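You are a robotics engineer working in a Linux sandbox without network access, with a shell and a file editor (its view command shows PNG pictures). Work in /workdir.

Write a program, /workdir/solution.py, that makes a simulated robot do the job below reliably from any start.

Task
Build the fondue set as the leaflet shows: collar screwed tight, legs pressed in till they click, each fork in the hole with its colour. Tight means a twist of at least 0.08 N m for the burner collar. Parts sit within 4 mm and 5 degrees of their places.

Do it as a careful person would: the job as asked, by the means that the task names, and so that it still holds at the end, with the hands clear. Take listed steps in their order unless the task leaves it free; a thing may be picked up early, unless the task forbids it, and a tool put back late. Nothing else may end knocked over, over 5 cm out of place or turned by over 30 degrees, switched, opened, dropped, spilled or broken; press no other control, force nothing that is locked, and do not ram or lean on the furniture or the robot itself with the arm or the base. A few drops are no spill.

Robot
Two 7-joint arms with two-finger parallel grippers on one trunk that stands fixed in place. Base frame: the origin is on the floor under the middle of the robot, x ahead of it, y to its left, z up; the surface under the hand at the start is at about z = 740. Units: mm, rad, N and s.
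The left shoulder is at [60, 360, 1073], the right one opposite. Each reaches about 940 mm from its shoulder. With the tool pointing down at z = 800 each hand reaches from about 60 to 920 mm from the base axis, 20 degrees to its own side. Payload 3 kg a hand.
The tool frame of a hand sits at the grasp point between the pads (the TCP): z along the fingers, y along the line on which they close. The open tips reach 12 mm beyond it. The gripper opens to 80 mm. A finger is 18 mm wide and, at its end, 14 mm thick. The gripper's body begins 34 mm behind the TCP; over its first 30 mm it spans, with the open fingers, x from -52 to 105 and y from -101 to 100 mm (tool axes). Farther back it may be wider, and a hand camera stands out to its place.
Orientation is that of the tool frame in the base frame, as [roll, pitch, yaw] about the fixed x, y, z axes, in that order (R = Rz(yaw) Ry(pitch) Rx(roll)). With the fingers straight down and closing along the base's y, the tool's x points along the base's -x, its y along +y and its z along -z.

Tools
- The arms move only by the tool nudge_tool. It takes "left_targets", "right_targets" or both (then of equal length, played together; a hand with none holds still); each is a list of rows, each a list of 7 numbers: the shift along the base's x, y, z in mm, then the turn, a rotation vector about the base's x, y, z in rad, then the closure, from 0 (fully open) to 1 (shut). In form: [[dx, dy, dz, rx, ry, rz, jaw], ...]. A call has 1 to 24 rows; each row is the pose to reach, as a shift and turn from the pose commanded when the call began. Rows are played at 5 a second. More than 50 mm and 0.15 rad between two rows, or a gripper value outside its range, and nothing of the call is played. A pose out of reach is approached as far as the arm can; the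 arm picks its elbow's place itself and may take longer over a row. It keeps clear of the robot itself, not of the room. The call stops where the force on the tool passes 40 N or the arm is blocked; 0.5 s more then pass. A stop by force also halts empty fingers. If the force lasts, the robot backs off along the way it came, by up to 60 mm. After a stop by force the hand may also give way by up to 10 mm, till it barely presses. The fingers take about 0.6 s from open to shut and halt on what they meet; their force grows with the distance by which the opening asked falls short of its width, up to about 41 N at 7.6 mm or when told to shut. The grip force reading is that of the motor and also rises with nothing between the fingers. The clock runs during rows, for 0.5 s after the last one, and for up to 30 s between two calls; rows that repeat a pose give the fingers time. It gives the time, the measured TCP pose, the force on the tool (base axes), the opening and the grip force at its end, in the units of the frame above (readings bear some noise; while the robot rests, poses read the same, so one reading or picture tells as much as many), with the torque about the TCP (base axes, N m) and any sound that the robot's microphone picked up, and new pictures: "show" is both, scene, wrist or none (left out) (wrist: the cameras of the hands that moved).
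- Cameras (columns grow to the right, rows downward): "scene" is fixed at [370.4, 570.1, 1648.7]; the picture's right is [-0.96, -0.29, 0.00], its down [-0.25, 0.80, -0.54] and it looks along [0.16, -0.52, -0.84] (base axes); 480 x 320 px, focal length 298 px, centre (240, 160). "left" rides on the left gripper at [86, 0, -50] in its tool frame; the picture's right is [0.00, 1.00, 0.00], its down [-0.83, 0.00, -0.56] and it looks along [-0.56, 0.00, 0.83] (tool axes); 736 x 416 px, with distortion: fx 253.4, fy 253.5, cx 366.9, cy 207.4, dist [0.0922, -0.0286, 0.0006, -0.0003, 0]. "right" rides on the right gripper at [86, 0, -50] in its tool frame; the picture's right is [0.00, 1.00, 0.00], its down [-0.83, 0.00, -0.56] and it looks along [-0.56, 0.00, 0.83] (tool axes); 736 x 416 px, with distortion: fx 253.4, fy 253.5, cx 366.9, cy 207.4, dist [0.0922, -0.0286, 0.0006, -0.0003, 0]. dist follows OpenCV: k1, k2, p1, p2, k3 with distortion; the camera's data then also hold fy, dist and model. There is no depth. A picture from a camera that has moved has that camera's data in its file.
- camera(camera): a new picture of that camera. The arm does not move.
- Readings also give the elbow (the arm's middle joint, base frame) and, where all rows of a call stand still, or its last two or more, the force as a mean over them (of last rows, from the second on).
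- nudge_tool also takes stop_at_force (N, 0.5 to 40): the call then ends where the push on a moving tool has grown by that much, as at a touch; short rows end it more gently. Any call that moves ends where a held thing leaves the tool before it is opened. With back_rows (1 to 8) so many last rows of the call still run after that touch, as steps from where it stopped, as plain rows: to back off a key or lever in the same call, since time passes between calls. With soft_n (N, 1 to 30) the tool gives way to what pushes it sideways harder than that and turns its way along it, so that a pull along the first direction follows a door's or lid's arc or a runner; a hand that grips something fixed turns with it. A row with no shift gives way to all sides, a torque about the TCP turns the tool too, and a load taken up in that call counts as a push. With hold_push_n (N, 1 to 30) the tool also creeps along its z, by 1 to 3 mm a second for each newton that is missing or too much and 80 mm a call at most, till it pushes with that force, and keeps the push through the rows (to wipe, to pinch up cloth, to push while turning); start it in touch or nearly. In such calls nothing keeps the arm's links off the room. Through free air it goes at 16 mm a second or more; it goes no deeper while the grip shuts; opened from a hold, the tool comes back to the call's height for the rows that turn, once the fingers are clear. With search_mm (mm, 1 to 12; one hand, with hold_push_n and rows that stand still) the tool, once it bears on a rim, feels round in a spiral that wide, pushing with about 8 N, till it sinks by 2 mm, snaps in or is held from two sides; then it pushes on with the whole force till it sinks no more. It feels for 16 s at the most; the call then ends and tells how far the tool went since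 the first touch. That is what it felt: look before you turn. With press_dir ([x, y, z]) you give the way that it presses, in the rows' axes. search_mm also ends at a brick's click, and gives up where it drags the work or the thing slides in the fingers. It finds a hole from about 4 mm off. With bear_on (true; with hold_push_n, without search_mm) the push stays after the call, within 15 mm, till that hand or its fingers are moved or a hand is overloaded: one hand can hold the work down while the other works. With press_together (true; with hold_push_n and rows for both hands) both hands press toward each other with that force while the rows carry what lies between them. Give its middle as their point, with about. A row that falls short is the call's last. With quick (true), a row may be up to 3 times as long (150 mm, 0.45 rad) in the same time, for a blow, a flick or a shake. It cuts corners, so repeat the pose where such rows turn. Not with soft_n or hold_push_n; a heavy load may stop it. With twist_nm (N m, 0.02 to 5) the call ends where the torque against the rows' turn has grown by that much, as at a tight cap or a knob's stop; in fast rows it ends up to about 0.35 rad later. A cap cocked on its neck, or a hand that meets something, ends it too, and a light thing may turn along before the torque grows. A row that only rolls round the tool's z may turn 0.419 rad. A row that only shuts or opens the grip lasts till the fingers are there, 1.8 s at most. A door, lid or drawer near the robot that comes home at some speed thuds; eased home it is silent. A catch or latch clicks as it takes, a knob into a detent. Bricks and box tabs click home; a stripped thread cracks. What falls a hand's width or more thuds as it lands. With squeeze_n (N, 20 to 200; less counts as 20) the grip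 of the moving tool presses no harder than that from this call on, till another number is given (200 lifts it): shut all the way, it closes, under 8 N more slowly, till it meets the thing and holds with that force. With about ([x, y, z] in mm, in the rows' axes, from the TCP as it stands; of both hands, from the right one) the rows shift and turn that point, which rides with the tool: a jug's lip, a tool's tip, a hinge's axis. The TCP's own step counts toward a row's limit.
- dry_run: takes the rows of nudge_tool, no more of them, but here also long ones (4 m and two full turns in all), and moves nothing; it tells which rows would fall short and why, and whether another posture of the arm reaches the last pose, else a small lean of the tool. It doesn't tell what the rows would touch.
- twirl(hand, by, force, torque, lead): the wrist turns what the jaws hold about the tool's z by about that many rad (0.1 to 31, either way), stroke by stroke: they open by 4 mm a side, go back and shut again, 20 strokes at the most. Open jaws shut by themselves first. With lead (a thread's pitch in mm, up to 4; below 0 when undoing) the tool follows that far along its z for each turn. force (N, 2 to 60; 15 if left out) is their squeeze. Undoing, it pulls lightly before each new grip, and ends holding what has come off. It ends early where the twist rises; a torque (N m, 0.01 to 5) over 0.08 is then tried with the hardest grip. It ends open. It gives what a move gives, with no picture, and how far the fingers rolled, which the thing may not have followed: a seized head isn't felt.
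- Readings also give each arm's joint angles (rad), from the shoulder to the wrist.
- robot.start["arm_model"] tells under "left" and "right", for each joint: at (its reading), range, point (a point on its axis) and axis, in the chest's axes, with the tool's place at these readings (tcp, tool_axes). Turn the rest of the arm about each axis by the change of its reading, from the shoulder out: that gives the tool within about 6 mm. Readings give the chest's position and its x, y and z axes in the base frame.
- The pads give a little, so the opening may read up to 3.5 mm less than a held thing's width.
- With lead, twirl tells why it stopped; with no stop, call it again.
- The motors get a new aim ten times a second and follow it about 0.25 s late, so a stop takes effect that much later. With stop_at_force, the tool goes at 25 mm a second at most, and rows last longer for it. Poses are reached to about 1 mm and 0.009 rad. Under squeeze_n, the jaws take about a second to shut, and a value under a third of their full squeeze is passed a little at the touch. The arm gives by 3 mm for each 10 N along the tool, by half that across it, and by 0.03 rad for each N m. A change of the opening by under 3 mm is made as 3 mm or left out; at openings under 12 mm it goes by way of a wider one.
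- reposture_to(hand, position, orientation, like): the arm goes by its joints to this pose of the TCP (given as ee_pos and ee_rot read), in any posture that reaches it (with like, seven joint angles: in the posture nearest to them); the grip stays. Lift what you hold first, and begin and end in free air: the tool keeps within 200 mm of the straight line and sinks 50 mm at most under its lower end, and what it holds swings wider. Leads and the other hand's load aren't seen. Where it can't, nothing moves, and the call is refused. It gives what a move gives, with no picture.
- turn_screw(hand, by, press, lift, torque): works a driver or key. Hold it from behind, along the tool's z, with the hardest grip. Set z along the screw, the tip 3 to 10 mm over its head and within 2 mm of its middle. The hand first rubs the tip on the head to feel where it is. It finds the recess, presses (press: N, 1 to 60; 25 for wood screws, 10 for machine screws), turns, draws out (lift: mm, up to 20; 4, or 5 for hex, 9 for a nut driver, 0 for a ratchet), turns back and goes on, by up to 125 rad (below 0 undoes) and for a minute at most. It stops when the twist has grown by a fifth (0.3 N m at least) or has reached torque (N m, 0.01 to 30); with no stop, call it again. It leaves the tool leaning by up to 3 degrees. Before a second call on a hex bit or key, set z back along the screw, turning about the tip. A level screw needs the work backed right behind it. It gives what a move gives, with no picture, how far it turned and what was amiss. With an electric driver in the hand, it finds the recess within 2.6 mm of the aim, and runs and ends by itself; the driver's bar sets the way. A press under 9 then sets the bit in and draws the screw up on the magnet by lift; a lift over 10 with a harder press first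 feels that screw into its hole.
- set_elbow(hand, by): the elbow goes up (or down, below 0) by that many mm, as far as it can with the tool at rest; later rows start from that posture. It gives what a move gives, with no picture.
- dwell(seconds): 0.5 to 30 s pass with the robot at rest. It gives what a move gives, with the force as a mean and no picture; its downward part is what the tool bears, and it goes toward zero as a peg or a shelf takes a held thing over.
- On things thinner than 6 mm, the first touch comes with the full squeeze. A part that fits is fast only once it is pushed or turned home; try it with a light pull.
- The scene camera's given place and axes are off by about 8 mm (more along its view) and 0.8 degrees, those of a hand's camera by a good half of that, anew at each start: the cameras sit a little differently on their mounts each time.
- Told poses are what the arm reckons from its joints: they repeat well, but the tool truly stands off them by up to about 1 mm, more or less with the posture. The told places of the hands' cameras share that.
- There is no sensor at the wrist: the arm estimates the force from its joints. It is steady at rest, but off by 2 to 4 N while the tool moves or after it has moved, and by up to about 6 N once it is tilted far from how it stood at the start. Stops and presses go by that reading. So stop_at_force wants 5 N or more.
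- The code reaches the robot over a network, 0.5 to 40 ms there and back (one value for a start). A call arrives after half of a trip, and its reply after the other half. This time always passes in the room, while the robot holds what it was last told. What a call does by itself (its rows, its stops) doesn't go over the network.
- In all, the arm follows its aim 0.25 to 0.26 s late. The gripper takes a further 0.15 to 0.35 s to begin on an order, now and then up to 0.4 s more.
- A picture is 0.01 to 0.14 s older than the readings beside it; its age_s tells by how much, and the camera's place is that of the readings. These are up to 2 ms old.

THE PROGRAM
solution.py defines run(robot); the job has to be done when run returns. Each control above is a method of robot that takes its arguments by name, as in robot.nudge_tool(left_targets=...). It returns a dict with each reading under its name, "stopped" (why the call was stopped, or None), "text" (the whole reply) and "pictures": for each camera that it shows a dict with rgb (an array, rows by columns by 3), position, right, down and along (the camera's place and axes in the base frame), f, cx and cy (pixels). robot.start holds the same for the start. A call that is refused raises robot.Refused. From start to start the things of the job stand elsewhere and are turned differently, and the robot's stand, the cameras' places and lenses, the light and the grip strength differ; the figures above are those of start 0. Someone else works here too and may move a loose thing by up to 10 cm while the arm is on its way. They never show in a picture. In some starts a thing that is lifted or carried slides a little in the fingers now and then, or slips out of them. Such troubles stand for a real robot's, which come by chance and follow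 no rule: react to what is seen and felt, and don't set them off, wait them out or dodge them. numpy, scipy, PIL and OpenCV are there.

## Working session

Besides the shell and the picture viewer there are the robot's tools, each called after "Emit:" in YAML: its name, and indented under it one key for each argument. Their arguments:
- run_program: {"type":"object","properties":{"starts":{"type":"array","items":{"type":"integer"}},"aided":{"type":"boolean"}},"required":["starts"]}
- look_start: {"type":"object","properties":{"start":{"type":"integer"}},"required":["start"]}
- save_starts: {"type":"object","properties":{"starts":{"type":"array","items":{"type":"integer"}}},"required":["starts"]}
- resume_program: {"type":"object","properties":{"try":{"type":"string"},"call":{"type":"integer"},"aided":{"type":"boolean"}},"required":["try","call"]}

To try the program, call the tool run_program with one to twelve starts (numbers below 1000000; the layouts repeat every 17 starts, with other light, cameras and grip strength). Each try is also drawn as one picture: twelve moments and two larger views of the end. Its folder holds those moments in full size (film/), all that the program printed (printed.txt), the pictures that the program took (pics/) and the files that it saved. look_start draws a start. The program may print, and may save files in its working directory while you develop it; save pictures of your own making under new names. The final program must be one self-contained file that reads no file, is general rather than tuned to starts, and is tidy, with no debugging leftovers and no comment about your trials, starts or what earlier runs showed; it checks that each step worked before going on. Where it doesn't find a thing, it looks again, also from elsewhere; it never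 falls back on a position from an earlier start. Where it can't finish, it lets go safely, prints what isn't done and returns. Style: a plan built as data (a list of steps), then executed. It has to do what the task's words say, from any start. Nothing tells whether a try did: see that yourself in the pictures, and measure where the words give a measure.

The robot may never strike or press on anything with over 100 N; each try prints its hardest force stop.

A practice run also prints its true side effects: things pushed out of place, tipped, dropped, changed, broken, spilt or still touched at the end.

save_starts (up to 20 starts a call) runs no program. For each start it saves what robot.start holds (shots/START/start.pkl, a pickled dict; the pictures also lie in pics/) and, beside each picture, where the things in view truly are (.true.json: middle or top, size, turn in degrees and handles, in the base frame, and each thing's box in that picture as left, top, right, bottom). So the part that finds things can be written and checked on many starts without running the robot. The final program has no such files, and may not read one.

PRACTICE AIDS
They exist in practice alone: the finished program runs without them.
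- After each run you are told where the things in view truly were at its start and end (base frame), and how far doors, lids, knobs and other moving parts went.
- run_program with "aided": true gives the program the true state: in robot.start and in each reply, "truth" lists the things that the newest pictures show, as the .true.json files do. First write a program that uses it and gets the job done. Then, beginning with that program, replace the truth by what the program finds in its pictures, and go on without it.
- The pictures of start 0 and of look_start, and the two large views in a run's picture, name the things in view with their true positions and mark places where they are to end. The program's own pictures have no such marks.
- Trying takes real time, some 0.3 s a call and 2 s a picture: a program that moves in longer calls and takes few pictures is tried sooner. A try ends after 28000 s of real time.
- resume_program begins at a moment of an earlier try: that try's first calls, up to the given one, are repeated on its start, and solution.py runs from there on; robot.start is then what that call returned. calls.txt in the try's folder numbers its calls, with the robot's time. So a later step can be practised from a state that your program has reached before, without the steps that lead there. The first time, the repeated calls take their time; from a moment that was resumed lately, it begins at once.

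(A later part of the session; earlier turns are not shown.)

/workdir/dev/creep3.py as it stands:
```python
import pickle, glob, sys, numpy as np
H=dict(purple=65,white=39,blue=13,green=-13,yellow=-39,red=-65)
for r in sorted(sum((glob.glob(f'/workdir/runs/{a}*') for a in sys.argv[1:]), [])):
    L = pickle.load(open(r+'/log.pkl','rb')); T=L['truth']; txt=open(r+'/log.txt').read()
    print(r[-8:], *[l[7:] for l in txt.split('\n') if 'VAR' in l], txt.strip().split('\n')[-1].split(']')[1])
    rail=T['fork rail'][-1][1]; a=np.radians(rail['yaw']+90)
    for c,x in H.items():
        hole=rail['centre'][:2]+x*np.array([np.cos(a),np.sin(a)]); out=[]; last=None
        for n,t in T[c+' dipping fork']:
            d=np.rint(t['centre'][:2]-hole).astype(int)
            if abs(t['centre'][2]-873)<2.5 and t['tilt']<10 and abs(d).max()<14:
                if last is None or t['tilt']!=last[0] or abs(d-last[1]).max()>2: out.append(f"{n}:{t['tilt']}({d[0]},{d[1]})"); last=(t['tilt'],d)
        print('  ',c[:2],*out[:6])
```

```bash
cd /workdir && cat src/40_scene.py src/50_grips.py
```

```text
# --------------------------------------------------------------------------------------------- scene

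@dataclass(eq=False)
class Thing:
    kind: Kind
    pose: np.ndarray
    seat: np.ndarray = None         # once it is built in: its pose in the board's frame
    lost: bool = False              # it has fallen or been moved, and pose is only where it last was
    doubts: int = 0                 # how often a close look has failed to make it out
    places: list = field(default_factory=list)      # the poses from which it was taken and for which it was meant
    tried: list = field(default_factory=list)       # the arms and grips that have gone for it where it lies
    fitters: list = field(default_factory=list)     # the arms that have tried to build it in

    @property
    def cloud(self):
        return apply(self.pose, self.kind.skin)

    @property
    def centre(self):
        return apply(self.pose, [self.kind.middle])[0]

    @property
    def toppled(self):
        return self.kind in TUMBLED and lean(self.pose) > 0.6


class Scene:
    """The robot, the table and what is known of the things on it."""

    def __init__(self, robot):
        readings = dict(robot.start)
        self.robot = robot
        self.arms = [Arm(robot, name, readings) for name in ("left", "right")]
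        self.level = TABLE_LEVEL
        self.floor = TABLE_LEVEL + 130      # the hands stay above this until the things are known
        self.low, self.high = np.array([300.0, -690.0]), np.array([900.0, 700.0])
        self.things, self.board = [], None

    def partner(self, arm):
        return self.arms[arm is self.arms[0]]

    def built(self, *kinds):
        names = [kind.name for kind in kinds]
        return [thing for thing in self.things if thing.seat is not None and (not kinds or thing.kind.name in names)]

    def loose(self, kind):
        return [thing for thing in self.things if thing.seat is None and thing.kind is kind]

    def lost(self):
        return [thing for thing in self.things if thing.lost]

    def others(self, *things):
        return [thing for thing in self.things if thing not in things]

    def place_board(self, pose):
        for thing in self.built():
            thing.pose = pose @ thing.seat

    def set_seat(self, thing, seat):
        """Notes that a thing is built in, or with None that it is not. The board's edges under built things do not show."""
        thing.seat, bare = seat, np.ones(len(BOARD.edges), bool)
        for part in self.built()[1:]:
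            bare &= cKDTree(apply(part.seat, part.kind.skin)).query(BOARD.edges[:, :3])[0] > 5
        self.board.kind = replace(BOARD, outlines=[BOARD.edges[bare]], hub=0)
        self.place_board(self.board.pose)

    def look(self, arm):
        picture = self.robot.camera(camera=arm.name)["pictures"][arm.name]
        skin = np.concatenate([each.skin() for each in self.arms])
        return View(picture, arm.pose, arm.mount, arm.name, skin[length(skin - spot(arm.pose @ arm.mount)) > 45])

    def expose(self, views, *things, allowance=10.0):
        """Prepares views for a look at these things: all the others may hide them."""
        clutter = np.concatenate([np.zeros((0, 3))] + [thing.cloud for thing in self.others(*things)])
        for view in views:
            view.hide_behind(clutter, allowance)

    def fit(self, views, guess, *things):
        """Improves and judges a guess about these things, if enough of them shows; returns the guess."""
        self.expose(views, *things)
        if max(view.edge_support(guess.kind.edges, guess.pose)[1] for view in views) >= 0.05:
            guess.veils = {view: view.veil for view in views}
            home_in(views, guess)
            with remounted(views, adjust(views, [guess])):
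                guess.merit = likeness(views, guess.kind, guess.best, close=True)
        return guess


class Room:
    """What one arm has to keep clear of."""

    def __init__(self, scene, arm, things, mind_partner=True):
        self.scene, self.arm = scene, arm
        self.trees = [(cKDTree(np.concatenate([thing.cloud for thing in things])), 0)] if things else []
        if mind_partner:
            partner = cKDTree(scene.partner(arm).skin())
            berth = np.clip(partner.query(arm.skin())[0].min() - 25, 15, 45)       # narrower if the arms are close already
            self.trees.append((partner, berth))

    def distances(self, points, far):
        """From each point to the table, the walls beside and behind it and the things, but far at the most."""
        x, y, z = np.moveaxis(points, -1, 0)
        gaps = np.minimum(np.minimum(z - self.scene.floor, far), np.minimum(y - self.scene.low[1], self.scene.high[0] - x))
        for tree, berth in self.trees:
            near = ((points > tree.mins - far - berth) & (points < tree.maxes + far + berth)).all(-1)
            gaps[near] = np.minimum(gaps[near], tree.query(points[near], distance_upper_bound=far + berth)[0] - berth)
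        return gaps

    def gaps(self, poses, joints, skin, far):
        """The least clearance of the hand's skin and of the arm at each pose; all but the fingers keep an extra margin."""
        points = apply(poses, skin)
        hand = np.minimum(self.distances(points, far + 2.5) - 2.5 * (skin[:, 2] < -33), points[..., 0] - TRUNK_FRONT)
        links = self.distances(self.arm.links(joints), far + 80) - LINK_RADII - 9
        return np.minimum(hand.min(-1), links.min(-1)).clip(max=far)


# -------------------------------------------------------------------------------------------- travel

def moving_skin(arm):
    skin = hand_skin(arm.opening)[::2]
    return np.r_[skin, apply(inverse(arm.grip), arm.held.kind.skin)] if arm.held else skin


def crossing(arm, start, start_joints, end, end_joints, pace, straight):
    """Rows that turn the tool as the joints would, on a straight line or else on the joints' own arc."""
    offset = spot(end) - spot(start)
    swing = max(np.abs(end_joints - start_joints).max(), length(turn_between(start, end)))
    shares = np.r_[0, paced(1.3 * length(offset), 1.2 * swing, pace)][:, None]
    joints = start_joints + shares * (end_joints - start_joints)
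    poses = arm.chain(joints)[2]
    errors = [np.r_[spot(want) - spot(got), turn_between(got, want)] for want, got in ((start, poses[0]), (end, poses[-1]))]
    errors = (1 - shares) * errors[0] + shares * errors[1]
    places = spot(start) + shares * offset if straight else spot(poses) + errors[:, :3]
    poses = turn(errors[:, 3:]) @ poses
    poses[:, :3, 3] = places
    return poses[1:], joints[1:]


def route(room, goal, posture, least):
    """The lowest way up, across and down to a goal that keeps its distance: poses, and a posture for each; or None.

    Going up and down, the distance is the least one given, unless it is smaller at the way's ends.
    """
    arm = room.arm
    start, skin = arm.pose, moving_skin(arm)
    margin, pace = (20, 28) if arm.held else (35, 44)
    ends, postures = np.array([start, goal]), np.array([arm.joints, posture])
    allowed = np.minimum(room.gaps(ends, postures, skin, 10) - 2, least)
    best, widest = None, 6
    heights = spot(ends)[:, 2]
    sags = (1, 0.5, 0) if arm.held and np.ptp(heights) > 60 else (0,)
    for rise, sag, (straight, pull) in product((0, 30, 65, 100, 135, 175, 240), sags, ((True, 0), (False, 0), (False, 0.15))):
        vias = ends.copy()
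        vias[:, :2, 3] += pull * (arm.shoulder[:2] + (420, 0) - spot(ends)[:, :2])
        vias[:, 2, 3] = heights.max() + rise + sag * (heights - heights.max())
        tops, leeway = arm.track(vias, postures)
        if leeway.min() < 0.02:
            continue
        up, down = glide(start, vias[0], pace), glide(vias[1], goal, pace)
        rising, sinking = np.linspace(postures[0], tops[0], len(up)), np.linspace(tops[1], posture, len(down))
        across, joints = crossing(arm, vias[0], tops[0], vias[1], tops[1], pace, straight)
        joints, leeway = arm.track(across, joints)
        gap = room.gaps(across, joints, skin, margin).min() if leeway.min() >= 0.02 else 0
        if gap > widest and (np.array([room.gaps(*way, skin, 10).min() for way in ((up, rising), (down, sinking))]) >= allowed).all():
            best, widest = (np.r_[up, across, down], np.r_[rising, joints, sinking]), gap
            if gap >= margin - 1:
                break
    return best


def mend_posture(room, planned):
    """Brings the elbow back to where it was planned, if there is room for the swing that this gives the tool."""
    arm, skin = room.arm, moving_skin(room.arm)
    planned = arm.track(arm.pose[None], planned[None], 4)[0][0]
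    if np.abs(arm.joints - planned).max() > 0.25:
        points = apply(arm.chain(np.linspace(arm.joints, planned, 7))[2], skin)
        if length(points - points[0]).max() < room.gaps(arm.pose[None], arm.joints[None], skin, 45)[0] - 8:
            arm.take_posture(planned)
    return np.abs(arm.joints - planned).max() < 0.5


def travel(scene, arm, goal, posture=None):
    """Takes the hand, with what it holds, to a pose in free air. Where the arm strays from the plan, it plans anew."""
    if posture is None:
        posture = arm.solve(goal[None])[0][0]
    room = Room(scene, arm, scene.others(arm.held))
    for _ in range(4):
        way = route(room, goal, posture, 8) or route(room, goal, posture, 4)
        if not way:
            raise Trouble(f"the {arm.name} arm finds no way")
        poses, postures = way
        swing = np.cumsum(np.abs(np.diff(postures, axis=0)).max(1))
        *stretches, last = np.array_split(np.arange(len(poses)), np.searchsorted(swing, np.arange(0.6, swing[-1] - 0.15, 0.6)) + 1)
        if all(arm.reaches(poses[rows], 12, 0.1) and mend_posture(room, postures[rows[-1]]) for rows in stretches if len(rows)):
            if arm.reaches(np.r_[poses[last], [goal]], 12, 0.1):
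                break
    if length(spot(goal) - spot(arm.pose)) > 20:
        raise Trouble(f"the {arm.name} arm fell short")
    mend_posture(room, posture)
    if not arm.is_at(goal, 2.5, 0.025):
        arm.move(goal, 10)


def park(scene, arm):
    home = shift(370, max(620 * arm.side, scene.low[1] + 190), scene.level + 360) @ DOWN
    if length(spot(arm.pose) - spot(home)) > 20:
        travel(scene, arm, home)


def from_eye(arm, eyes, azimuths, tilts):
    """Tool poses that put the camera at the eyes; at tilt 0 the fingers point down, below 0 the camera looks up more."""
    return shift(*np.moveaxis(np.asarray(eyes, float), -1, 0)) @ turn(Z, azimuths) @ turn(Y, tilts) @ DOWN @ shift(*-spot(arm.mount))


def look_at(scene, arm, point, earlier=(), distances=(150, 210, 280, 360), elevation=0.6):
    """A view of a point from as near as the arm can get, if possible at right angles to the earlier views."""
    azimuth, slope, distance = (grid.ravel() for grid in np.meshgrid(np.arange(24) * np.pi / 12, (0.4, 0.6, 0.85, 1.15), distances))
    sights = np.c_[np.cos(slope) * np.cos(azimuth), np.cos(slope) * np.sin(azimuth), -np.sin(slope)]
    eyes = point - distance[:, None] * sights
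    room, skin = Room(scene, arm, scene.others(arm.held)), moving_skin(arm) if arm.held else hand_skin(FULL_OPENING)
    rays = point - np.linspace(45, distance, 50).T[..., None] * sights[:, None]
    costs = distance / 200 + np.abs(slope - elevation) + 5.0 * (room.distances(rays, 9).min(-1) < 9)
    for view in earlier:
        costs += 2.5 * (unit(sights[:, :2]) @ unit((point - spot(view.camera))[:2])) ** 2
    index, swing, tilt = (grid.ravel() for grid in np.meshgrid(np.arange(len(eyes)), (0, 0.6, -0.6), (0.2, 0, -0.35, -0.7)))
    tools = from_eye(arm, eyes[index], azimuth[index] + swing, tilt)
    x, y, depth = (sights[index, None] @ (tools @ arm.mount)[:, :3, :3])[:, 0].T
    costs = costs[index] + 0.4 * np.abs(swing) + 0.3 * np.abs(tilt) + 0.5 * np.abs(y / depth)
    framed = (np.abs(x) < 0.9 * depth) & (y > -0.5 * depth) & (y < 0.25 * depth) & (length(spot(tools) - arm.shoulder) < 950)
    order = np.flatnonzero(framed)[np.argsort(costs[framed])]
    for some in np.array_split(order, len(order) // 60 + 1):
        joints, leeway = arm.solve(tools[some])
        for tool, posture in zip(tools[some][leeway > 0.2], joints[leeway > 0.2]):
            if room.gaps(tool[None], posture[None], skin, 25)[0] >= 25:
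                with suppress(Trouble):
                    travel(scene, arm, tool, posture)
                    if arm.jaw > 0.1 and not arm.held:
                        arm.set_opening(FULL_OPENING)       # gets the fingers out of the picture's middle
                    return scene.look(arm)
    raise Refusal(f"the {arm.name} camera cannot get a view")


# -------------------------------------------------------------------------------------------- survey

ABSENT = 0.2        # a part with less likeness than this is not there
LIKELY = 0.3        # the least likeness that is worth a closer look
PRESENT = 0.42      # the least likeness, in close views, of a part that is where it should be
SURE = 0.5          # the likeness at which a part that is searched for needs no second look
INVENTORY = [(POT, 1), (RING, 1), (RAIL, 1), (BOWL, 3), (LEAFLET, 1), (FULL_BLOCK, 1), *((kind, 1) for kind in FORKS.values()),
             (CUP, 1), (BURNER, 1), (COLLAR, 1), (SNUFFER, 1)]


def nearest_arm(scene, point):
    arm = min(scene.arms, key=lambda each: length(point - each.shoulder))
    park(scene, scene.partner(arm))
    return arm


def sweep_table(scene, aside=0):
    """Views of the whole table."""
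    views = []
    for arm, (inner, outer) in zip(scene.arms, ((90, 400), (-200, -540))):
        park(scene, scene.partner(arm))
        for x, y, tilt in ((430, inner, 0.25), (590, inner, 0.03), (590, outer, 0.03), (430, outer, 0.25)):
            eye = x + abs(aside) / 2, max(y + aside, scene.low[1] + 150), scene.level + 315
            travel(scene, arm, from_eye(arm, eye, 0, tilt))
            views.append(scene.look(arm))
    scene.expose(views)
    return views


def calibrate_cameras(scene, rough, far):
    """Looks at the board from all sides with both cameras; tells whether the views agree on it."""
    views = []
    for arm in scene.arms[::-1]:
        park(scene, scene.partner(arm))
        target = spot(rough) + (-20, 40 * arm.side, 0)
        azimuth = np.arctan2(*(target - arm.shoulder)[1::-1])
        for swing, tilt, distance in ((0, -0.35, 280), (-1.2, 0, 250), (0, 0.3, 250), (1.2, 0, 250)):
            tool = from_eye(arm, target, azimuth + swing * arm.side, tilt)
            tool = shift(*-distance * (tool @ arm.mount)[:3, 2]) @ tool
            tool = raised(tool, max(0, scene.floor + 35 - spot(tool)[2]))
            if arm.solve(tool[None])[1][0] > 0.1:
                travel(scene, arm, tool)
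                views.append(scene.look(arm))
    scene.expose(views)
    merit, pose, mounts = calibrate(views, far, [rough, rough @ turn(Z, np.pi)])
    if merit > 0.45:
        for arm in scene.arms:
            arm.mount = mounts[arm.name]
        scene.board = Thing(BOARD, pose, np.eye(4))
        scene.things.append(scene.board)
        scene.level = spot(pose)[2] - BOARD_TOP
    return scene.board is not None


def find(scene, views, kind, count):
    """The poses of count parts of a kind; where the views leave doubt, it takes closer ones and adds them."""
    rest, low, high = raised(kind.rest, scene.level), scene.low + (5, 30), scene.high - 30
    for attempt in range(3):
        scene.expose(views)
        found = search(views, kind, rest, low, high, count + 1)
        merits = [merit for merit, _ in found] + [0] * (count + 1)
        if merits[count - 1] > max(SURE - 0.06 * attempt, merits[count] * (1.1 - 0.05 * attempt)):
            return [pose for _, pose in found[:count]]
        for merit, pose in found[count - 1:] if merits[count - 1] > LIKELY else ():
            if merit > merits[count - 1] - 0.1:
                point = apply(pose, [kind.middle])[0]
                views.append(look_at(scene, nearest_arm(scene, point), point, views[-1:] * attempt, (250, 320, 400), 1.0))
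        if merits[count - 1] <= LIKELY:
            views += sweep_table(scene, (70, -70, 35)[attempt])
    raise Trouble(f"the {kind.name} cannot be found")


def survey(scene):
    """Calibrates the cameras and finds everything on the table."""
    for aside in (0, 70, -70):
        views = sweep_table(scene, aside)
        low, high = table_outline(views, scene.level)
        if any(calibrate_cameras(scene, pose, views) for _, pose in search(views, BOARD, raised(BOARD.rest, scene.level), low, high, 2)):
            break
    else:
        raise Trouble("the board cannot be found")
    for view in views:
        view.mount = next(arm.mount for arm in scene.arms if arm.name == view.hand)
    scene.low, scene.high = table_outline(views, scene.level)
    for kind, count in INVENTORY:
        for pose in find(scene, views, kind, count):
            if kind is FULL_BLOCK:
                scene.things += [Thing(LEG_BLOCK, pose)] + [Thing(LEG, pose @ hole) for hole in BLOCK_HOLES]
            else:
                scene.things.append(Thing(kind, pose))
    racks = np.array([scene.loose(kind)[0].pose for kind in FORKS.values()]) @ inverse(FORK_IN_RACK)
    scene.things.append(Thing(FORK_RACK, shift(*np.median(spot(racks), 0)) @ turn(Z, np.median(heading(racks)))))
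    scene.floor = scene.level


# --------------------------------------------------------------------------------------------- grips

@dataclass(eq=False)
class Grip:
    pose: np.ndarray                # the tool's pose in the part's frame
    width: float                    # of the part between the pads
    opening: float                  # of the fingers on the way in and out
    cost: float


def grips(places, tips, width, spare, yaws=(0,), tilts=(0, 0.3, -0.3), cost=0.0):
    """Grips at each of the places (poses on the part's foot), with the fingertips at the height tips."""
    return [Grip(place @ shift(z=tips + 12 * np.cos(tilt) + 9 * abs(np.sin(tilt))) @ turn(Z, yaw) @ turn(Y, tilt) @ DOWN,
                 width, width + spare, cost + 1.5 * abs(tilt)) for place, yaw, tilt in product(places, yaws, tilts)]


def rim(radius, *degrees):
    """Places on a circle, with their y along the radius."""
    return [turn(Z, np.radians(angle - 90)) @ shift(y=radius) for angle in degrees]


def slant_grips(heights, degrees, width, spare, cost=0.0, yaws=(0,)):
    """Grips on a part's axis, from along it (0 degrees) to across it and beyond; above 0 the camera is toward its top."""
    return [Grip(shift(z=height) @ turn(Z, yaw) @ turn(Y, np.radians(angle)) @ DOWN @ shift(z=-4), width, width + spare,
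                 cost + max(height - 170, 0) / 80) for height, angle, yaw in product(heights, degrees, yaws)]


def lying_grips(heights, tilts, cost, yaws=(0, np.pi), tips=(1.7,)):
    """Grips on a leg or a fork that lies on a top, with the fingertips just clear of that."""
    return [replace(grip, pose=inverse(shift(height, 0, 6.2) @ LYING) @ grip.pose)
            for height, tip in product(heights, tips) for grip in grips(MIDDLE, tip, 12.4, 14, yaws, tilts, cost + tip - tips[0])]


MIDDLE, BOTH_WAYS = [np.eye(4)], (0, np.pi)
GRIPS = {
    BURNER: grips(MIDDLE, 15, 53, 16, np.radians([0, 30, -30, 180, 150, -150])),
    CUP: grips(MIDDLE, 25, 44, 16),
    COLLAR: grips(MIDDLE, 11, 58, 16, tilts=(0,)) + grips(MIDDLE, 11, 58, 16, tilts=(0.3, -0.3), cost=20),
    SNUFFER: grips(MIDDLE, 12, 16, 16),
    LEG: grips(MIDDLE, 68, 12.4, 14, tilts=(0, 0.25, -0.25)) + lying_grips((78,), (0, 0.35, -0.35, 0.7, -0.7), 2),
    RING: grips(rim(60, 22.5, 67.5), 2, 32, 14, BOTH_WAYS, (0, 0.15, -0.15)),
    # The pot's wall has twelve flats; on a corner between two, the pads would turn it.
    POT: [grip for degrees, cost in ((45, 0), (75, 0.3), (105, 0.3), (135, 0.3), (165, 0.9))
          for grip in grips(rim(68, degrees, -degrees), 52, 3, 18, BOTH_WAYS, cost=cost)],
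    BOWL: grips(MIDDLE, 25, 56, 12, tilts=(0, 0.3, -0.3, 0.55, -0.55, 0.8, -0.8))
    + grips(rim(26.4, 90), 27, 3, 12, BOTH_WAYS, cost=0.4),
    RAIL: [grip for x in (0, -20, -40, -55, -70, -85, 40, 55, 70, 85)
           for grip in grips([shift(x)], 24, 44, 14, BOTH_WAYS, (0, 0.35, -0.35, 0.6, -0.6, 0.8, -0.8), abs(x) / 30)],
    # At 74 degrees the hand's camera sees the tines and the hole between the fingers.
    **dict.fromkeys(FORKS.values(), slant_grips((203, 188, 170, 152, 137), (74,), 12.3, 7) + lying_grips((200, 175, 150), (-0.28,), 0.8, (0,))
                    + slant_grips((200, 145), (105, 90, 60, 45, -90, -70, -50), 12.3, 7, 3) + lying_grips((200, 150), (0, 0.5, -0.5), 3.5)),
}
GRIPS[RAIL] += [replace(grip, pose=grip.pose @ turn(X, side), cost=grip.cost + 1.5)
                for grip in GRIPS[RAIL] if grip.pose[2, 2] < -0.9 for side in (0.12, -0.12)]
# Grips that only serve to get a fallen part onto a clear spot, or back onto its foot.
SLANTS = [side * angle for side in (1, -1) for angle in (22, 30, 38, 46, 54, 64, 76, 90, 105, 120, 135, 150, 165, 180)]
RESCUE_GRIPS = {
    **GRIPS,
    BURNER: slant_grips((14,), SLANTS, 53, 14, 0, np.arange(24) * np.pi / 12),
    CUP: slant_grips((18,), SLANTS, 44, 14),
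    COLLAR: slant_grips((14,), SLANTS, 58, 14, 0, (0, np.pi / 12)),
    SNUFFER: slant_grips((21,), SLANTS, 16, 14) + slant_grips((8,), SLANTS, 34, 14, 1),
    BOWL: slant_grips((30, 21), SLANTS, 56, 14),
    LEG: lying_grips((16, 24, 35, 52, 70, 81, 89), np.linspace(-1, 1, 9), 0, tips=(1.7, 4.2)),
    **dict.fromkeys(FORKS.values(), lying_grips((130, 145, 160, 175, 190, 206), np.linspace(-1, 1, 9), 0, tips=(1.7, 4.2))),
}


def clear_of_itself(choices):
    """Leaves out the grips in which the hand would meet the part anywhere but between the fingers."""
    def fits(tree, grip):
        return tree.query(apply(grip.pose, PALM))[0].min() > 4 and tree.query(apply(grip.pose, hand_skin(grip.opening)))[0].min() > 1

    return {kind: list(filter(partial(fits, cKDTree(kind.skin)), choice)) for kind, choice in choices.items()}


GRIPS, RESCUE_GRIPS = clear_of_itself(GRIPS), clear_of_itself(RESCUE_GRIPS)
STANDOFF = 100.0
HIGH = [0]
LEAST_SPARE = 6.0       # by so much the fingers are wider open than the part, where there is no room for more


class Stance:
    """The ways in which an arm might hold a part at one pose: each grip with each turn that leaves the part the same.

    The costs come from the joints at first; the clearance is added only for the ways that get checked.
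    """

    def __init__(self, room, kind, pose, choice, tried=()):
        self.room, self.choice = room, choice
        count = kind.folds or 24
        if not kind.folds and lean(pose) > 0.2:
            pose = pose @ turn(Z, np.arctan2(pose[2, 1], pose[2, 0]))
        self.poses = pose @ turn(Z, np.arange(count) * 2 * np.pi / count)
        self.tools = self.poses @ np.array([grip.pose for grip in choice])[:, None]
        self.costs, self.checked = np.full(self.tools.shape[:2], np.inf), set()
        self.postures = np.zeros(self.costs.shape + (2, 7))
        level = (self.tools[..., 2, 2] < 0.15) & (np.abs(self.tools[..., 2, 1]) < 0.13)
        if level.any():
            arm, tools = room.arm, self.tools[level]
            joints, leeway = arm.solve(tools)
            above, leeway_above = arm.track(raised(tools, STANDOFF), joints)
            leeway = np.minimum(leeway, leeway_above + 0.02)
            costs = 5 * np.maximum(0.35 - leeway, 0) + 0.1 * np.abs(joints[:, 6] - (arm.low[6] + arm.high[6]) / 2) - 0.2 * joints[:, 3]
            costs += 0.003 * np.maximum(-arm.side * spot(tools)[:, 1] - 100, 0)
            self.costs[level], self.postures[level] = np.where(leeway > 0.06, costs + 0.6, np.inf), np.stack([joints, above], 1)
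        self.costs += [[0.8 * tried.count((room.arm, grip))] for grip in choice]
        if kind in FORKS.values() and lean(pose) < 0.2:     # to tip a fork over, the pads should face a corner of its hole
            self.costs += 6 * np.abs(self.tools[..., :3, 1] @ (room.scene.board.pose @ turn(Z, -np.pi / 6))[:3, 0])
            self.costs += [[HIGH[0] * max(200 - spot(grip.pose)[2], 0)] for grip in choice]

    def check(self, way):
        """Adds the clearance to the cost of a way; tells whether that was news."""
        if way in self.checked:
            return False
        self.checked.add(way)
        heights = np.array([3, 12, 35, 65, STANDOFF])
        low, high = self.postures[way]
        skin = hand_skin(self.choice[way[0]].width + LEAST_SPARE)
        gaps = self.room.gaps(raised(self.tools[way], heights), low + np.outer(heights / STANDOFF, high - low), skin, 12)
        clear = gaps.min() >= 2 and apply(self.tools[way], skin)[:, 2].min() > self.room.scene.floor + 0.5
        self.costs[way] += 0.2 * (12 - gaps[1:].min()) + max(4 - gaps.min(), 0) if clear else np.inf
        return True


@dataclass
class Hold:
    """A way to hold a part at a pose."""
    arm: Arm
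    grip: Grip
    pose: np.ndarray
    posture: np.ndarray             # of the arm, STANDOFF above that
    cost: float


def cheapest(*stances):
    """The Hold at the first stance whose grip suits all the stances best, or None."""
    first = stances[0]
    while True:
        totals = sum(stance.costs.min(1) for stance in stances) + [grip.cost for grip in first.choice]
        best = np.argmin(totals)
        if np.isinf(totals[best]):
            return None
        ways = [(best, np.argmin(stance.costs[best])) for stance in stances]
        if not any([stance.check(way) for stance, way in zip(stances, ways)]):
            return Hold(first.room.arm, first.choice[best], first.poses[ways[0][1]], first.postures[ways[0]][1], totals[best])


def best_of(holds):
    return min(filter(None, holds), key=lambda hold: hold.cost, default=None)


def free_spots(scene, thing, wish, pitch=None):
    """Poses in which the thing could rest on a clear part of the table, the nearest to a wished place first."""
    kind = thing.kind
    rest = turn(Y, np.pi / 2 * (kind in RODS) if pitch is None else pitch)
    rest = raised(rest, -apply(rest, kind.skin)[:, 2].min())
    yaws = np.arange(1 if kind.folds != 1 and lean(rest) < 0.1 else 12) * np.pi / 6
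    x, y, yaw = (grid.ravel() for grid in np.meshgrid(np.arange(scene.low[0] + 50, 820, 35), np.arange(-560, 600, 35), yaws))
    poses = shift(x, y, scene.level) @ turn(Z, yaw) @ shift(*-apply(rest, [kind.middle])[0, :2]) @ rest
    outline = apply(poses, kind.skin[::1 + len(kind.skin) // 40])
    tree = cKDTree(np.concatenate([other.cloud[::3, :2] for other in scene.others(thing)]))
    gaps = np.minimum(tree.query(outline[..., :2], distance_upper_bound=50)[0], outline[..., 0] - scene.low[0]).min(-1).clip(0, 50)
    costs = length(np.c_[x, y] - wish[:2]) - 4 * gaps
    return poses[gaps > 22][np.argsort(costs[gaps > 22])]


def some_of(spots, count):
    """The first few spots, and ever fewer of the later ones."""
    picks = (np.arange(count) ** 1.6).astype(int)
    return spots[picks[picks < len(spots)]]


def stances(scene, thing, pose, choice=None, obstacles=None):
    """The Stance of each arm at a pose of the thing."""
    return [Stance(Room(scene, arm, obstacles or scene.others(thing), mind_partner=False), thing.kind, pose,
                   choice or GRIPS[thing.kind], thing.tried if pose is thing.pose else ()) for arm in scene.arms]


def plan_carry(scene, thing, goal, later=None):
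    """How to take a thing to its goal: (Hold, None), or (Hold, pose on the table) if it has to be set down first.

    With later, the other things as they will stand by then, only such a first move is meant for now.
    """
    if thing.toppled:
        raise Trouble("it has fallen over")
    picks, puts = stances(scene, thing, thing.pose), stances(scene, thing, goal, obstacles=later)
    for put in puts:
        put.costs += max(thing.fitters.count(put.room.arm) - 1, 0)
    direct = best_of(map(cheapest, stances(scene, thing, thing.pose, obstacles=later) if later else picks, puts))
    firsts, lasts = best_of(map(cheapest, picks)), best_of(map(cheapest, puts))
    if not firsts or not lasts:
        raise Trouble(f"no hand can {'put it in place' if firsts else 'take it'}")
    best, stop, worth = direct, None, direct.cost - 1.2 if direct else np.inf
    for tried, pose in enumerate(some_of(free_spots(scene, thing, (thing.centre + spot(goal)) / 2 - (80, 0, 0)), 90)):
        if worth < lasts.cost + 0.7 + 0.05 * tried:
            break
        stops = stances(scene, thing, pose, obstacles=later)
        second = best_of(map(cheapest, stops, puts))
        if second and second.cost < worth:
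            first = best_of(map(cheapest, picks, stances(scene, thing, pose) if later else stops))
            if first and first.cost - firsts.cost < worth:
                best, stop, worth = first, pose, max(second.cost, first.cost - firsts.cost)
    if not best:
        raise Trouble("there is no way to carry it")
    return best, stop


def plan_rescue(scene, thing):
    """How to get a fallen thing onto a clear spot: (Hold, pose there).

    A toppled one goes onto its foot, else onto the edge of that, from where it rights itself, else onto its side.
    """
    choice = RESCUE_GRIPS[thing.kind]
    picks = stances(scene, thing, thing.pose, choice)
    if not best_of(map(cheapest, picks)):
        raise Trouble("no hand can take it")
    wish = (thing.centre + (scene.low[0] + 180, 0, 0)) / 2
    upright = stances(scene, thing, free_spots(scene, thing, wish)[0], choice)
    for pitch in (0, 0.4, np.pi / 2) if thing.toppled else (None,):
        for pose in some_of(free_spots(scene, thing, wish, pitch), 20 if pitch else 8):
            stops = stances(scene, thing, pose, choice)
            hold = best_of(map(cheapest, picks, stops))
            if hold and (lean(pose) < 1 or not thing.toppled or best_of(map(cheapest, stops, upright))):
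                return hold, pose
    raise Trouble("there is no way to carry it")
```

```bash
cd /workdir && python3 dev/creep3.py 041; grep -v '    fit' runs/041_start113/log.txt | cut -c1-260 | head -90; cat dev/x_corner.py
```

```text
start113  END rss=311 t=8440 real=13294
   pu 141:1(1,-1) 142:2(-1,-2) 143:5(2,-8) 146:6(7,-8) 315:7(7,-8)
   wh 208:1(1,-1) 210:3(-3,2) 211:3(-5,-1) 213:6(-7,-8) 214:6(-4,6) 278:5(-6,3)
   bl
   gr
   ye
   re
[98]   dwell r {'seconds': 0.5} [ 370.2 -610.3 1100.3] F [-0.6  0.8 -0.9] op 80.1 | 
[98] === 14 purple fork t=264 real=173
[98]   pick right [574. 286. 760.] cost 4.0 grip [ 10.   0. 200.] z [-0.96  0.   -0.28] q [ 1.07  0.82 -0.07  1.42 -0.25  0.75  1.08]
[118]   picked: op 10.9 F [-0.6  0.1  0.1] M [-0.01 -0.03  0.02]
[120]   insert
[141]    r {'stop_at_force': 7} [719.6  54.6 966.6] F [-0.7  1.8 -0.5] op 10.7 | stopped in row 10 
[141]   inserted at [-0.52 -0.78  0.34] F [-0.7  1.8 -0.5]
[168] === 15 white fork t=419 real=355
[168]   pick right [581. 218. 761.] cost 3.7 grip [ 10.   0. 150.] z [-0.96  0.   -0.28] q [ 0.95  0.76 -0.06  1.52 -0.26  0.67  0.98]
[189]   picked: op 10.4 F [-0.9  1.3  0. ] M [-0.13 -0.04 -0.13]
[191]   insert
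[208]    r {'stop_at_force': 7} [691.   56.2 916.7] F [ 0.3  1.8 -0.1] op 10.4 | stopped in row 10 
[208]   inserted at [-0.25 -0.71  0.32] F [ 0.3  1.8 -0.1]
[234] === 16 blue fork t=558 real=520
[234]   pick right [569. 319. 760.] cost 4.5 grip [ 10.   0. 200.] z [-0.96  0.   -0.28] q [ 1.09  0.92 -0.06  1.24 -0.24  0.83  1.08]
[259]   picked: op 10.4 F [ 0.3 -0.5  0.7] M [ 0.09 -0.11 -0.18]
[261]   insert
[278]    r {'stop_at_force': 7} [664.8  56.2 991. ] F [-0.8  1.8 -0.7] op 10.4 | stopped in row 13 
[281]    r {'stop_at_force': 7} [666.   55.3 992. ] F [-0.3  1.  -0.9] op 10.4 | stopped in row 13 
[284]    r {'stop_at_force': 7} [664.5  56.7 991.4] F [-0.9  2.2  0. ] op 10.4 | stopped in row 12 
[287]    r {'stop_at_force': 7} [ 664.2   56.3 1013.4] F [ 0.   1.9 -1.1] op 10.4 | stopped in row 4 
[290]    r {'stop_at_force': 7} [ 663.6   54.4 1013.1] F [-0.2  1.8 -1.1] op 10.4 | stopped in row 4 
[293]    r {'stop_at_force': 7} [ 665.1   54.7 1013. ] F [-0.8  1.5 -1.1] op 10.4 | stopped in row 4 
[311]    r {'stop_at_force': 7} [ 663.8   56.  1012.7] F [ 0.2  2.1 -0.3] op 10.4 | stopped in row 5 
[314]    r {'stop_at_force': 7} [ 665.5   55.5 1013. ] F [-0.9  0.9 -2.6] op 10.4 | stopped in row 5 
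[317]    r {'stop_at_force': 7} [ 663.6   56.2 1012.9] F [-0.6  2.1 -1. ] op 10.4 | stopped in row 5 
[320]    r {'stop_at_force': 7} [ 662.2   56.2 1012.8] F [ 0.4  1.4 -0.7] op 10.4 | stopped in row 4 
[323]    r {'stop_at_force': 7} [ 663.4   54.2 1012.8] F [-0.4  2.8 -0.2] op 10.4 | stopped in row 5 
[326]    r {'stop_at_force': 7} [ 664.3   54.1 1012.8] F [ 0.   1.2 -1.4] op 10.4 | stopped in row 5 
[329]    r {'stop_at_force': 7} [665.6  56.1 991.4] F [-0.5  2.8  0. ] op 10.4 | stopped in row 13 
[332]    r {'stop_at_force': 7} [665.6  57.4 991.1] F [-1.4  3.2 -0.6] op 10.4 | stopped in row 13 
[335]    r {'stop_at_force': 7} [ 664.5   56.8 1012.8] F [-0.7  1.6 -0.7] op 10.4 | stopped in row 4 
[338]    r {'stop_at_force': 7} [663.2  57.  991.1] F [ 0.1  2.2 -0.2] op 10.4 | stopped in row 13 
[341]    r {'stop_at_force': 7} [662.4  55.6 990.9] F [ 0.1  1.7 -1.1] op 10.4 | stopped in row 13 
[344]    r {'stop_at_force': 7} [ 662.9   54.  1012.8] F [ 0.   1.8 -1.7] op 10.4 | stopped in row 5 
[347]    r {'stop_at_force': 7} [ 663.9   53.7 1012.7] F [-1.5  2.2 -1.7] op 10.4 | stopped in row 5 
[350]    r {'stop_at_force': 7} [ 664.9   54.  1012.8] F [-1.6  1.  -0.7] op 10.4 | stopped in row 4 
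[390]    r {'stop_at_force': 7} [664.1  56.4 991.1] F [-0.4  1.4  0.1] op 10.4 | stopped in row 13 
[393]    r {'stop_at_force': 7} [664.5  56.9 991.2] F [-1.   2.4  0.2] op 10.4 | stopped in row 13 
[396]    r {'stop_at_force': 7} [663.9  56.6 991.3] F [0.1 3.8 0.1] op 10.4 | stopped in row 13 
[399]    r {'stop_at_force': 7} [ 662.7   56.7 1012.8] F [ 0.2  2.3 -1.5] op 10.4 | stopped in row 5 
[402]    r {'stop_at_force': 7} [ 661.7   55.6 1012.8] F [-0.3  2.6 -0.4] op 10.4 | stopped in row 5 
[405]    r {'stop_at_force': 7} [ 663.9   55.3 1012.6] F [-0.9  1.7 -1.8] op 10.4 | stopped in row 5 
[408]    r {'stop_at_force': 7} [665.3  56.3 991.4] F [-1.2  2.  -0.3] op 10.4 | stopped in row 13 
[411]    r {'stop_at_force': 7} [665.2  57.6 991.4] F [-0.9  1.8  0. ] op 10.4 | stopped in row 12 
[414]    r {'stop_at_force': 7} [664.1  57.4 991.1] F [0.1 1.4 0.3] op 10.4 | stopped in row 13 
[417]    r {'stop_at_force': 7} [662.8  57.  991.1] F [-0.5  2.5 -0.1] op 10.4 | stopped in row 13 
[420]    r {'stop_at_force': 7} [661.6  56.4 991. ] F [-0.6  2.4  0.5] op 10.4 | stopped in row 13 
[423]    r {'stop_at_force': 7} [662.4  54.6 991.1] F [-0.5  2.6  0.2] op 10.4 | stopped in row 13 
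[426]    r {'stop_at_force': 7} [ 664.    54.2 1012.7] F [-1.5  2.6 -0.8] op 10.4 | stopped in row 5 
[429]    r {'stop_at_force': 7} [ 665.3   54.4 1012.6] F [ 0.1  2.  -1. ] op 10.4 | stopped in row 5 
[432]   set down at [ 785. -525.  747.]
[439]    r {'stop_at_force': 6} [ 737.7 -606.5  756.9] F [-0.1  0.5  2.4] op 10.4 | stopped in row 6 
[444] !! Mishap with the blue fork: it does not go in.
[444]   pick right [ 785. -525.  747.] cost 2.0 grip [ 10.   0. 200.] z [-0.96  0.   -0.28] q [-0.42  0.78  0.03  1.49  0.34  0.87 -1.67]
[453]   picked: op 10.4 F [0.8 0.5 0.7] M [ 0.    0.1  -0.08]
[455]   insert
[472]    r {'stop_at_force': 7} [663.7  55.7 991.5] F [ 0.2  2.6 -0.5] op 10.4 | stopped in row 12 
[475]    r {'stop_at_force': 7} [664.9  55.2 991.7] F [-0.8  2.6 -0.3] op 10.4 | stopped in row 12 
[478]    r {'stop_at_force': 7} [663.5  56.4 991.5] F [-0.9  2.8  0. ] op 10.4 | stopped in row 12 
[481]    r {'stop_at_force': 7} [ 661.5   56.2 1012.3] F [-0.9  2.7 -0.9] op 10.4 | stopped in row 4 
[484]    r {'stop_at_force': 7} [ 662.    54.9 1012.2] F [-0.5  2.3 -0.2] op 10.4 | stopped in row 4 
[487]    r {'stop_at_force': 7} [664.2  54.8 991.5] F [0.2 2.4 0.7] op 10.4 | stopped in row 12 
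[513]    r {'stop_at_force': 7} [662.7  55.1 991.4] F [0.4 1.8 0.9] op 10.4 | stopped in row 13 
[516]    r {'stop_at_force': 7} [664.4  55.6 991.4] F [-0.4  2.5 -0.9] op 10.4 | stopped in row 13 
[519]    r {'stop_at_force': 7} [663.6  56.6 991.4] F [-0.5  2.3 -0.7] op 10.4 | stopped in row 13 
[522]    r {'stop_at_force': 7} [662.8  55.5 991.3] F [-0.6  2.8  0.4] op 10.4 | stopped in row 13 
[525]    r {'stop_at_force': 7} [663.2  54.7 991.4] F [ 0.2  1.1 -0.3] op 10.4 | stopped in row 13 
[528]    r {'stop_at_force': 7} [663.7  54.7 991.5] F [-0.9  2.7 -0.5] op 10.4 | stopped in row 13 
[531]    r {'stop_at_force': 7} [ 665.3   55.1 1012.3] F [-0.9  2.1 -0.2] op 10.4 | stopped in row 4 
[534]    r {'stop_at_force': 7} [664.3  57.  991.5] F [-0.3  0.9 -1.3] op 10.4 | stopped in row 13 
[537]    r {'stop_at_force': 7} [662.8  57.2 991.2] F [-0.4  1.9  1.3] op 10.4 | stopped in row 12 
[540]    r {'stop_at_force': 7} [ 661.3   56.7 1012.1] F [-0.1  1.6 -0.6] op 10.4 | stopped in row 5 
[543]    r {'stop_at_force': 7} [ 661.1   55.7 1012.2] F [-0.1  2.  -2. ] op 10.4 | stopped in row 5 
[546]    r {'stop_at_force': 7} [ 661.5   53.4 1012.3] F [-0.9  1.6 -1.6] op 10.4 | stopped in row 4 
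[549]    r {'stop_at_force': 7} [ 664.    53.7 1012.2] F [-0.6  2.2 -1.6] op 10.4 | stopped in row 5 
[552]    r {'stop_at_force': 7} [665.1  54.3 991.7] F [-0.3  1.8 -1.2] op 10.4 | stopped in row 13 
[564]    r {'stop_at_force': 7} [663.   56.2 991.1] F [-0.3  2.8 -0.8] op 10.4 | stopped in row 13 
[567]    r {'stop_at_force': 7} [664.6  56.4 991.4] F [-0.4  1.8 -0.1] op 10.4 | stopped in row 13 
[570]    r {'stop_at_force': 7} [663.6  56.4 991.1] F [-0.7  1.5 -0.5] op 10.4 | stopped in row 13 
[573]    r {'stop_at_force': 7} [ 662.6   56.5 1012.2] F [ 0.7  2.3 -0.8] op 10.4 | stopped in row 5 
[576]    r {'stop_at_force': 7} [ 662.6   55.2 1012.2] F [-0.5  2.4 -0.2] op 10.4 | stopped in row 4 
[579]    r {'stop_at_force': 7} [ 663.3   53.7 1012.1] F [ 0.4  1.7 -0.6] op 10.4 | stopped in row 5 
[582]    r {'stop_at_force': 7} [664.8  56.3 991.4] F [-0.6  2.1 -0.7] op 10.4 | stopped in row 13 
[585]    r {'stop_at_force': 7} [665.1  57.8 991.2] F [-0.2  1.7 -1.1] op 10.4 | stopped in row 13 
[588]    r {'stop_at_force': 7} [663.1  58.  991.1] F [-0.5  2.1 -1.9] op 10.4 | stopped in row 13 
[591]    r {'stop_at_force': 7} [ 661.7   56.9 1012.1] F [-0.9  2.2 -0.1] op 10.4 | stopped in row 4 
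[594]    r {'stop_at_force': 7} [ 661.    55.3 1012.1] F [-0.3  0.5 -0.1] op 10.4 | stopped in row 4 
[597]    r {'stop_at_force': 7} [ 661.8   54.1 1012. ] F [-0.5  2.2 -2.3] op 10.4 | stopped in row 5 
[600]    r {'stop_at_force': 7} [ 663.4   54.  1012.2] F [ 1.2  0.8 -1. ] op 10.4 | stopped in row 5 
def TRACE(arm): arm.call('camera', camera=arm.name) if False else arm.robot.camera(camera=arm.name)
def dev_run(robot):
    k = int(abs(robot.start['left_ee_pos'][0] + robot.start['right_ee_pos'][1]) * 10) % 4
    sc = Scene(robot); survey(sc)
    build_in(sc, FORK_RAIL)
    build_in(sc, FORK_SET)
    p = apply(sc.board.pose, [(0, 145, 120)])[0]
    arm = nearest_arm(sc, p); look_at(sc, arm, p, (), (300, 360))
```

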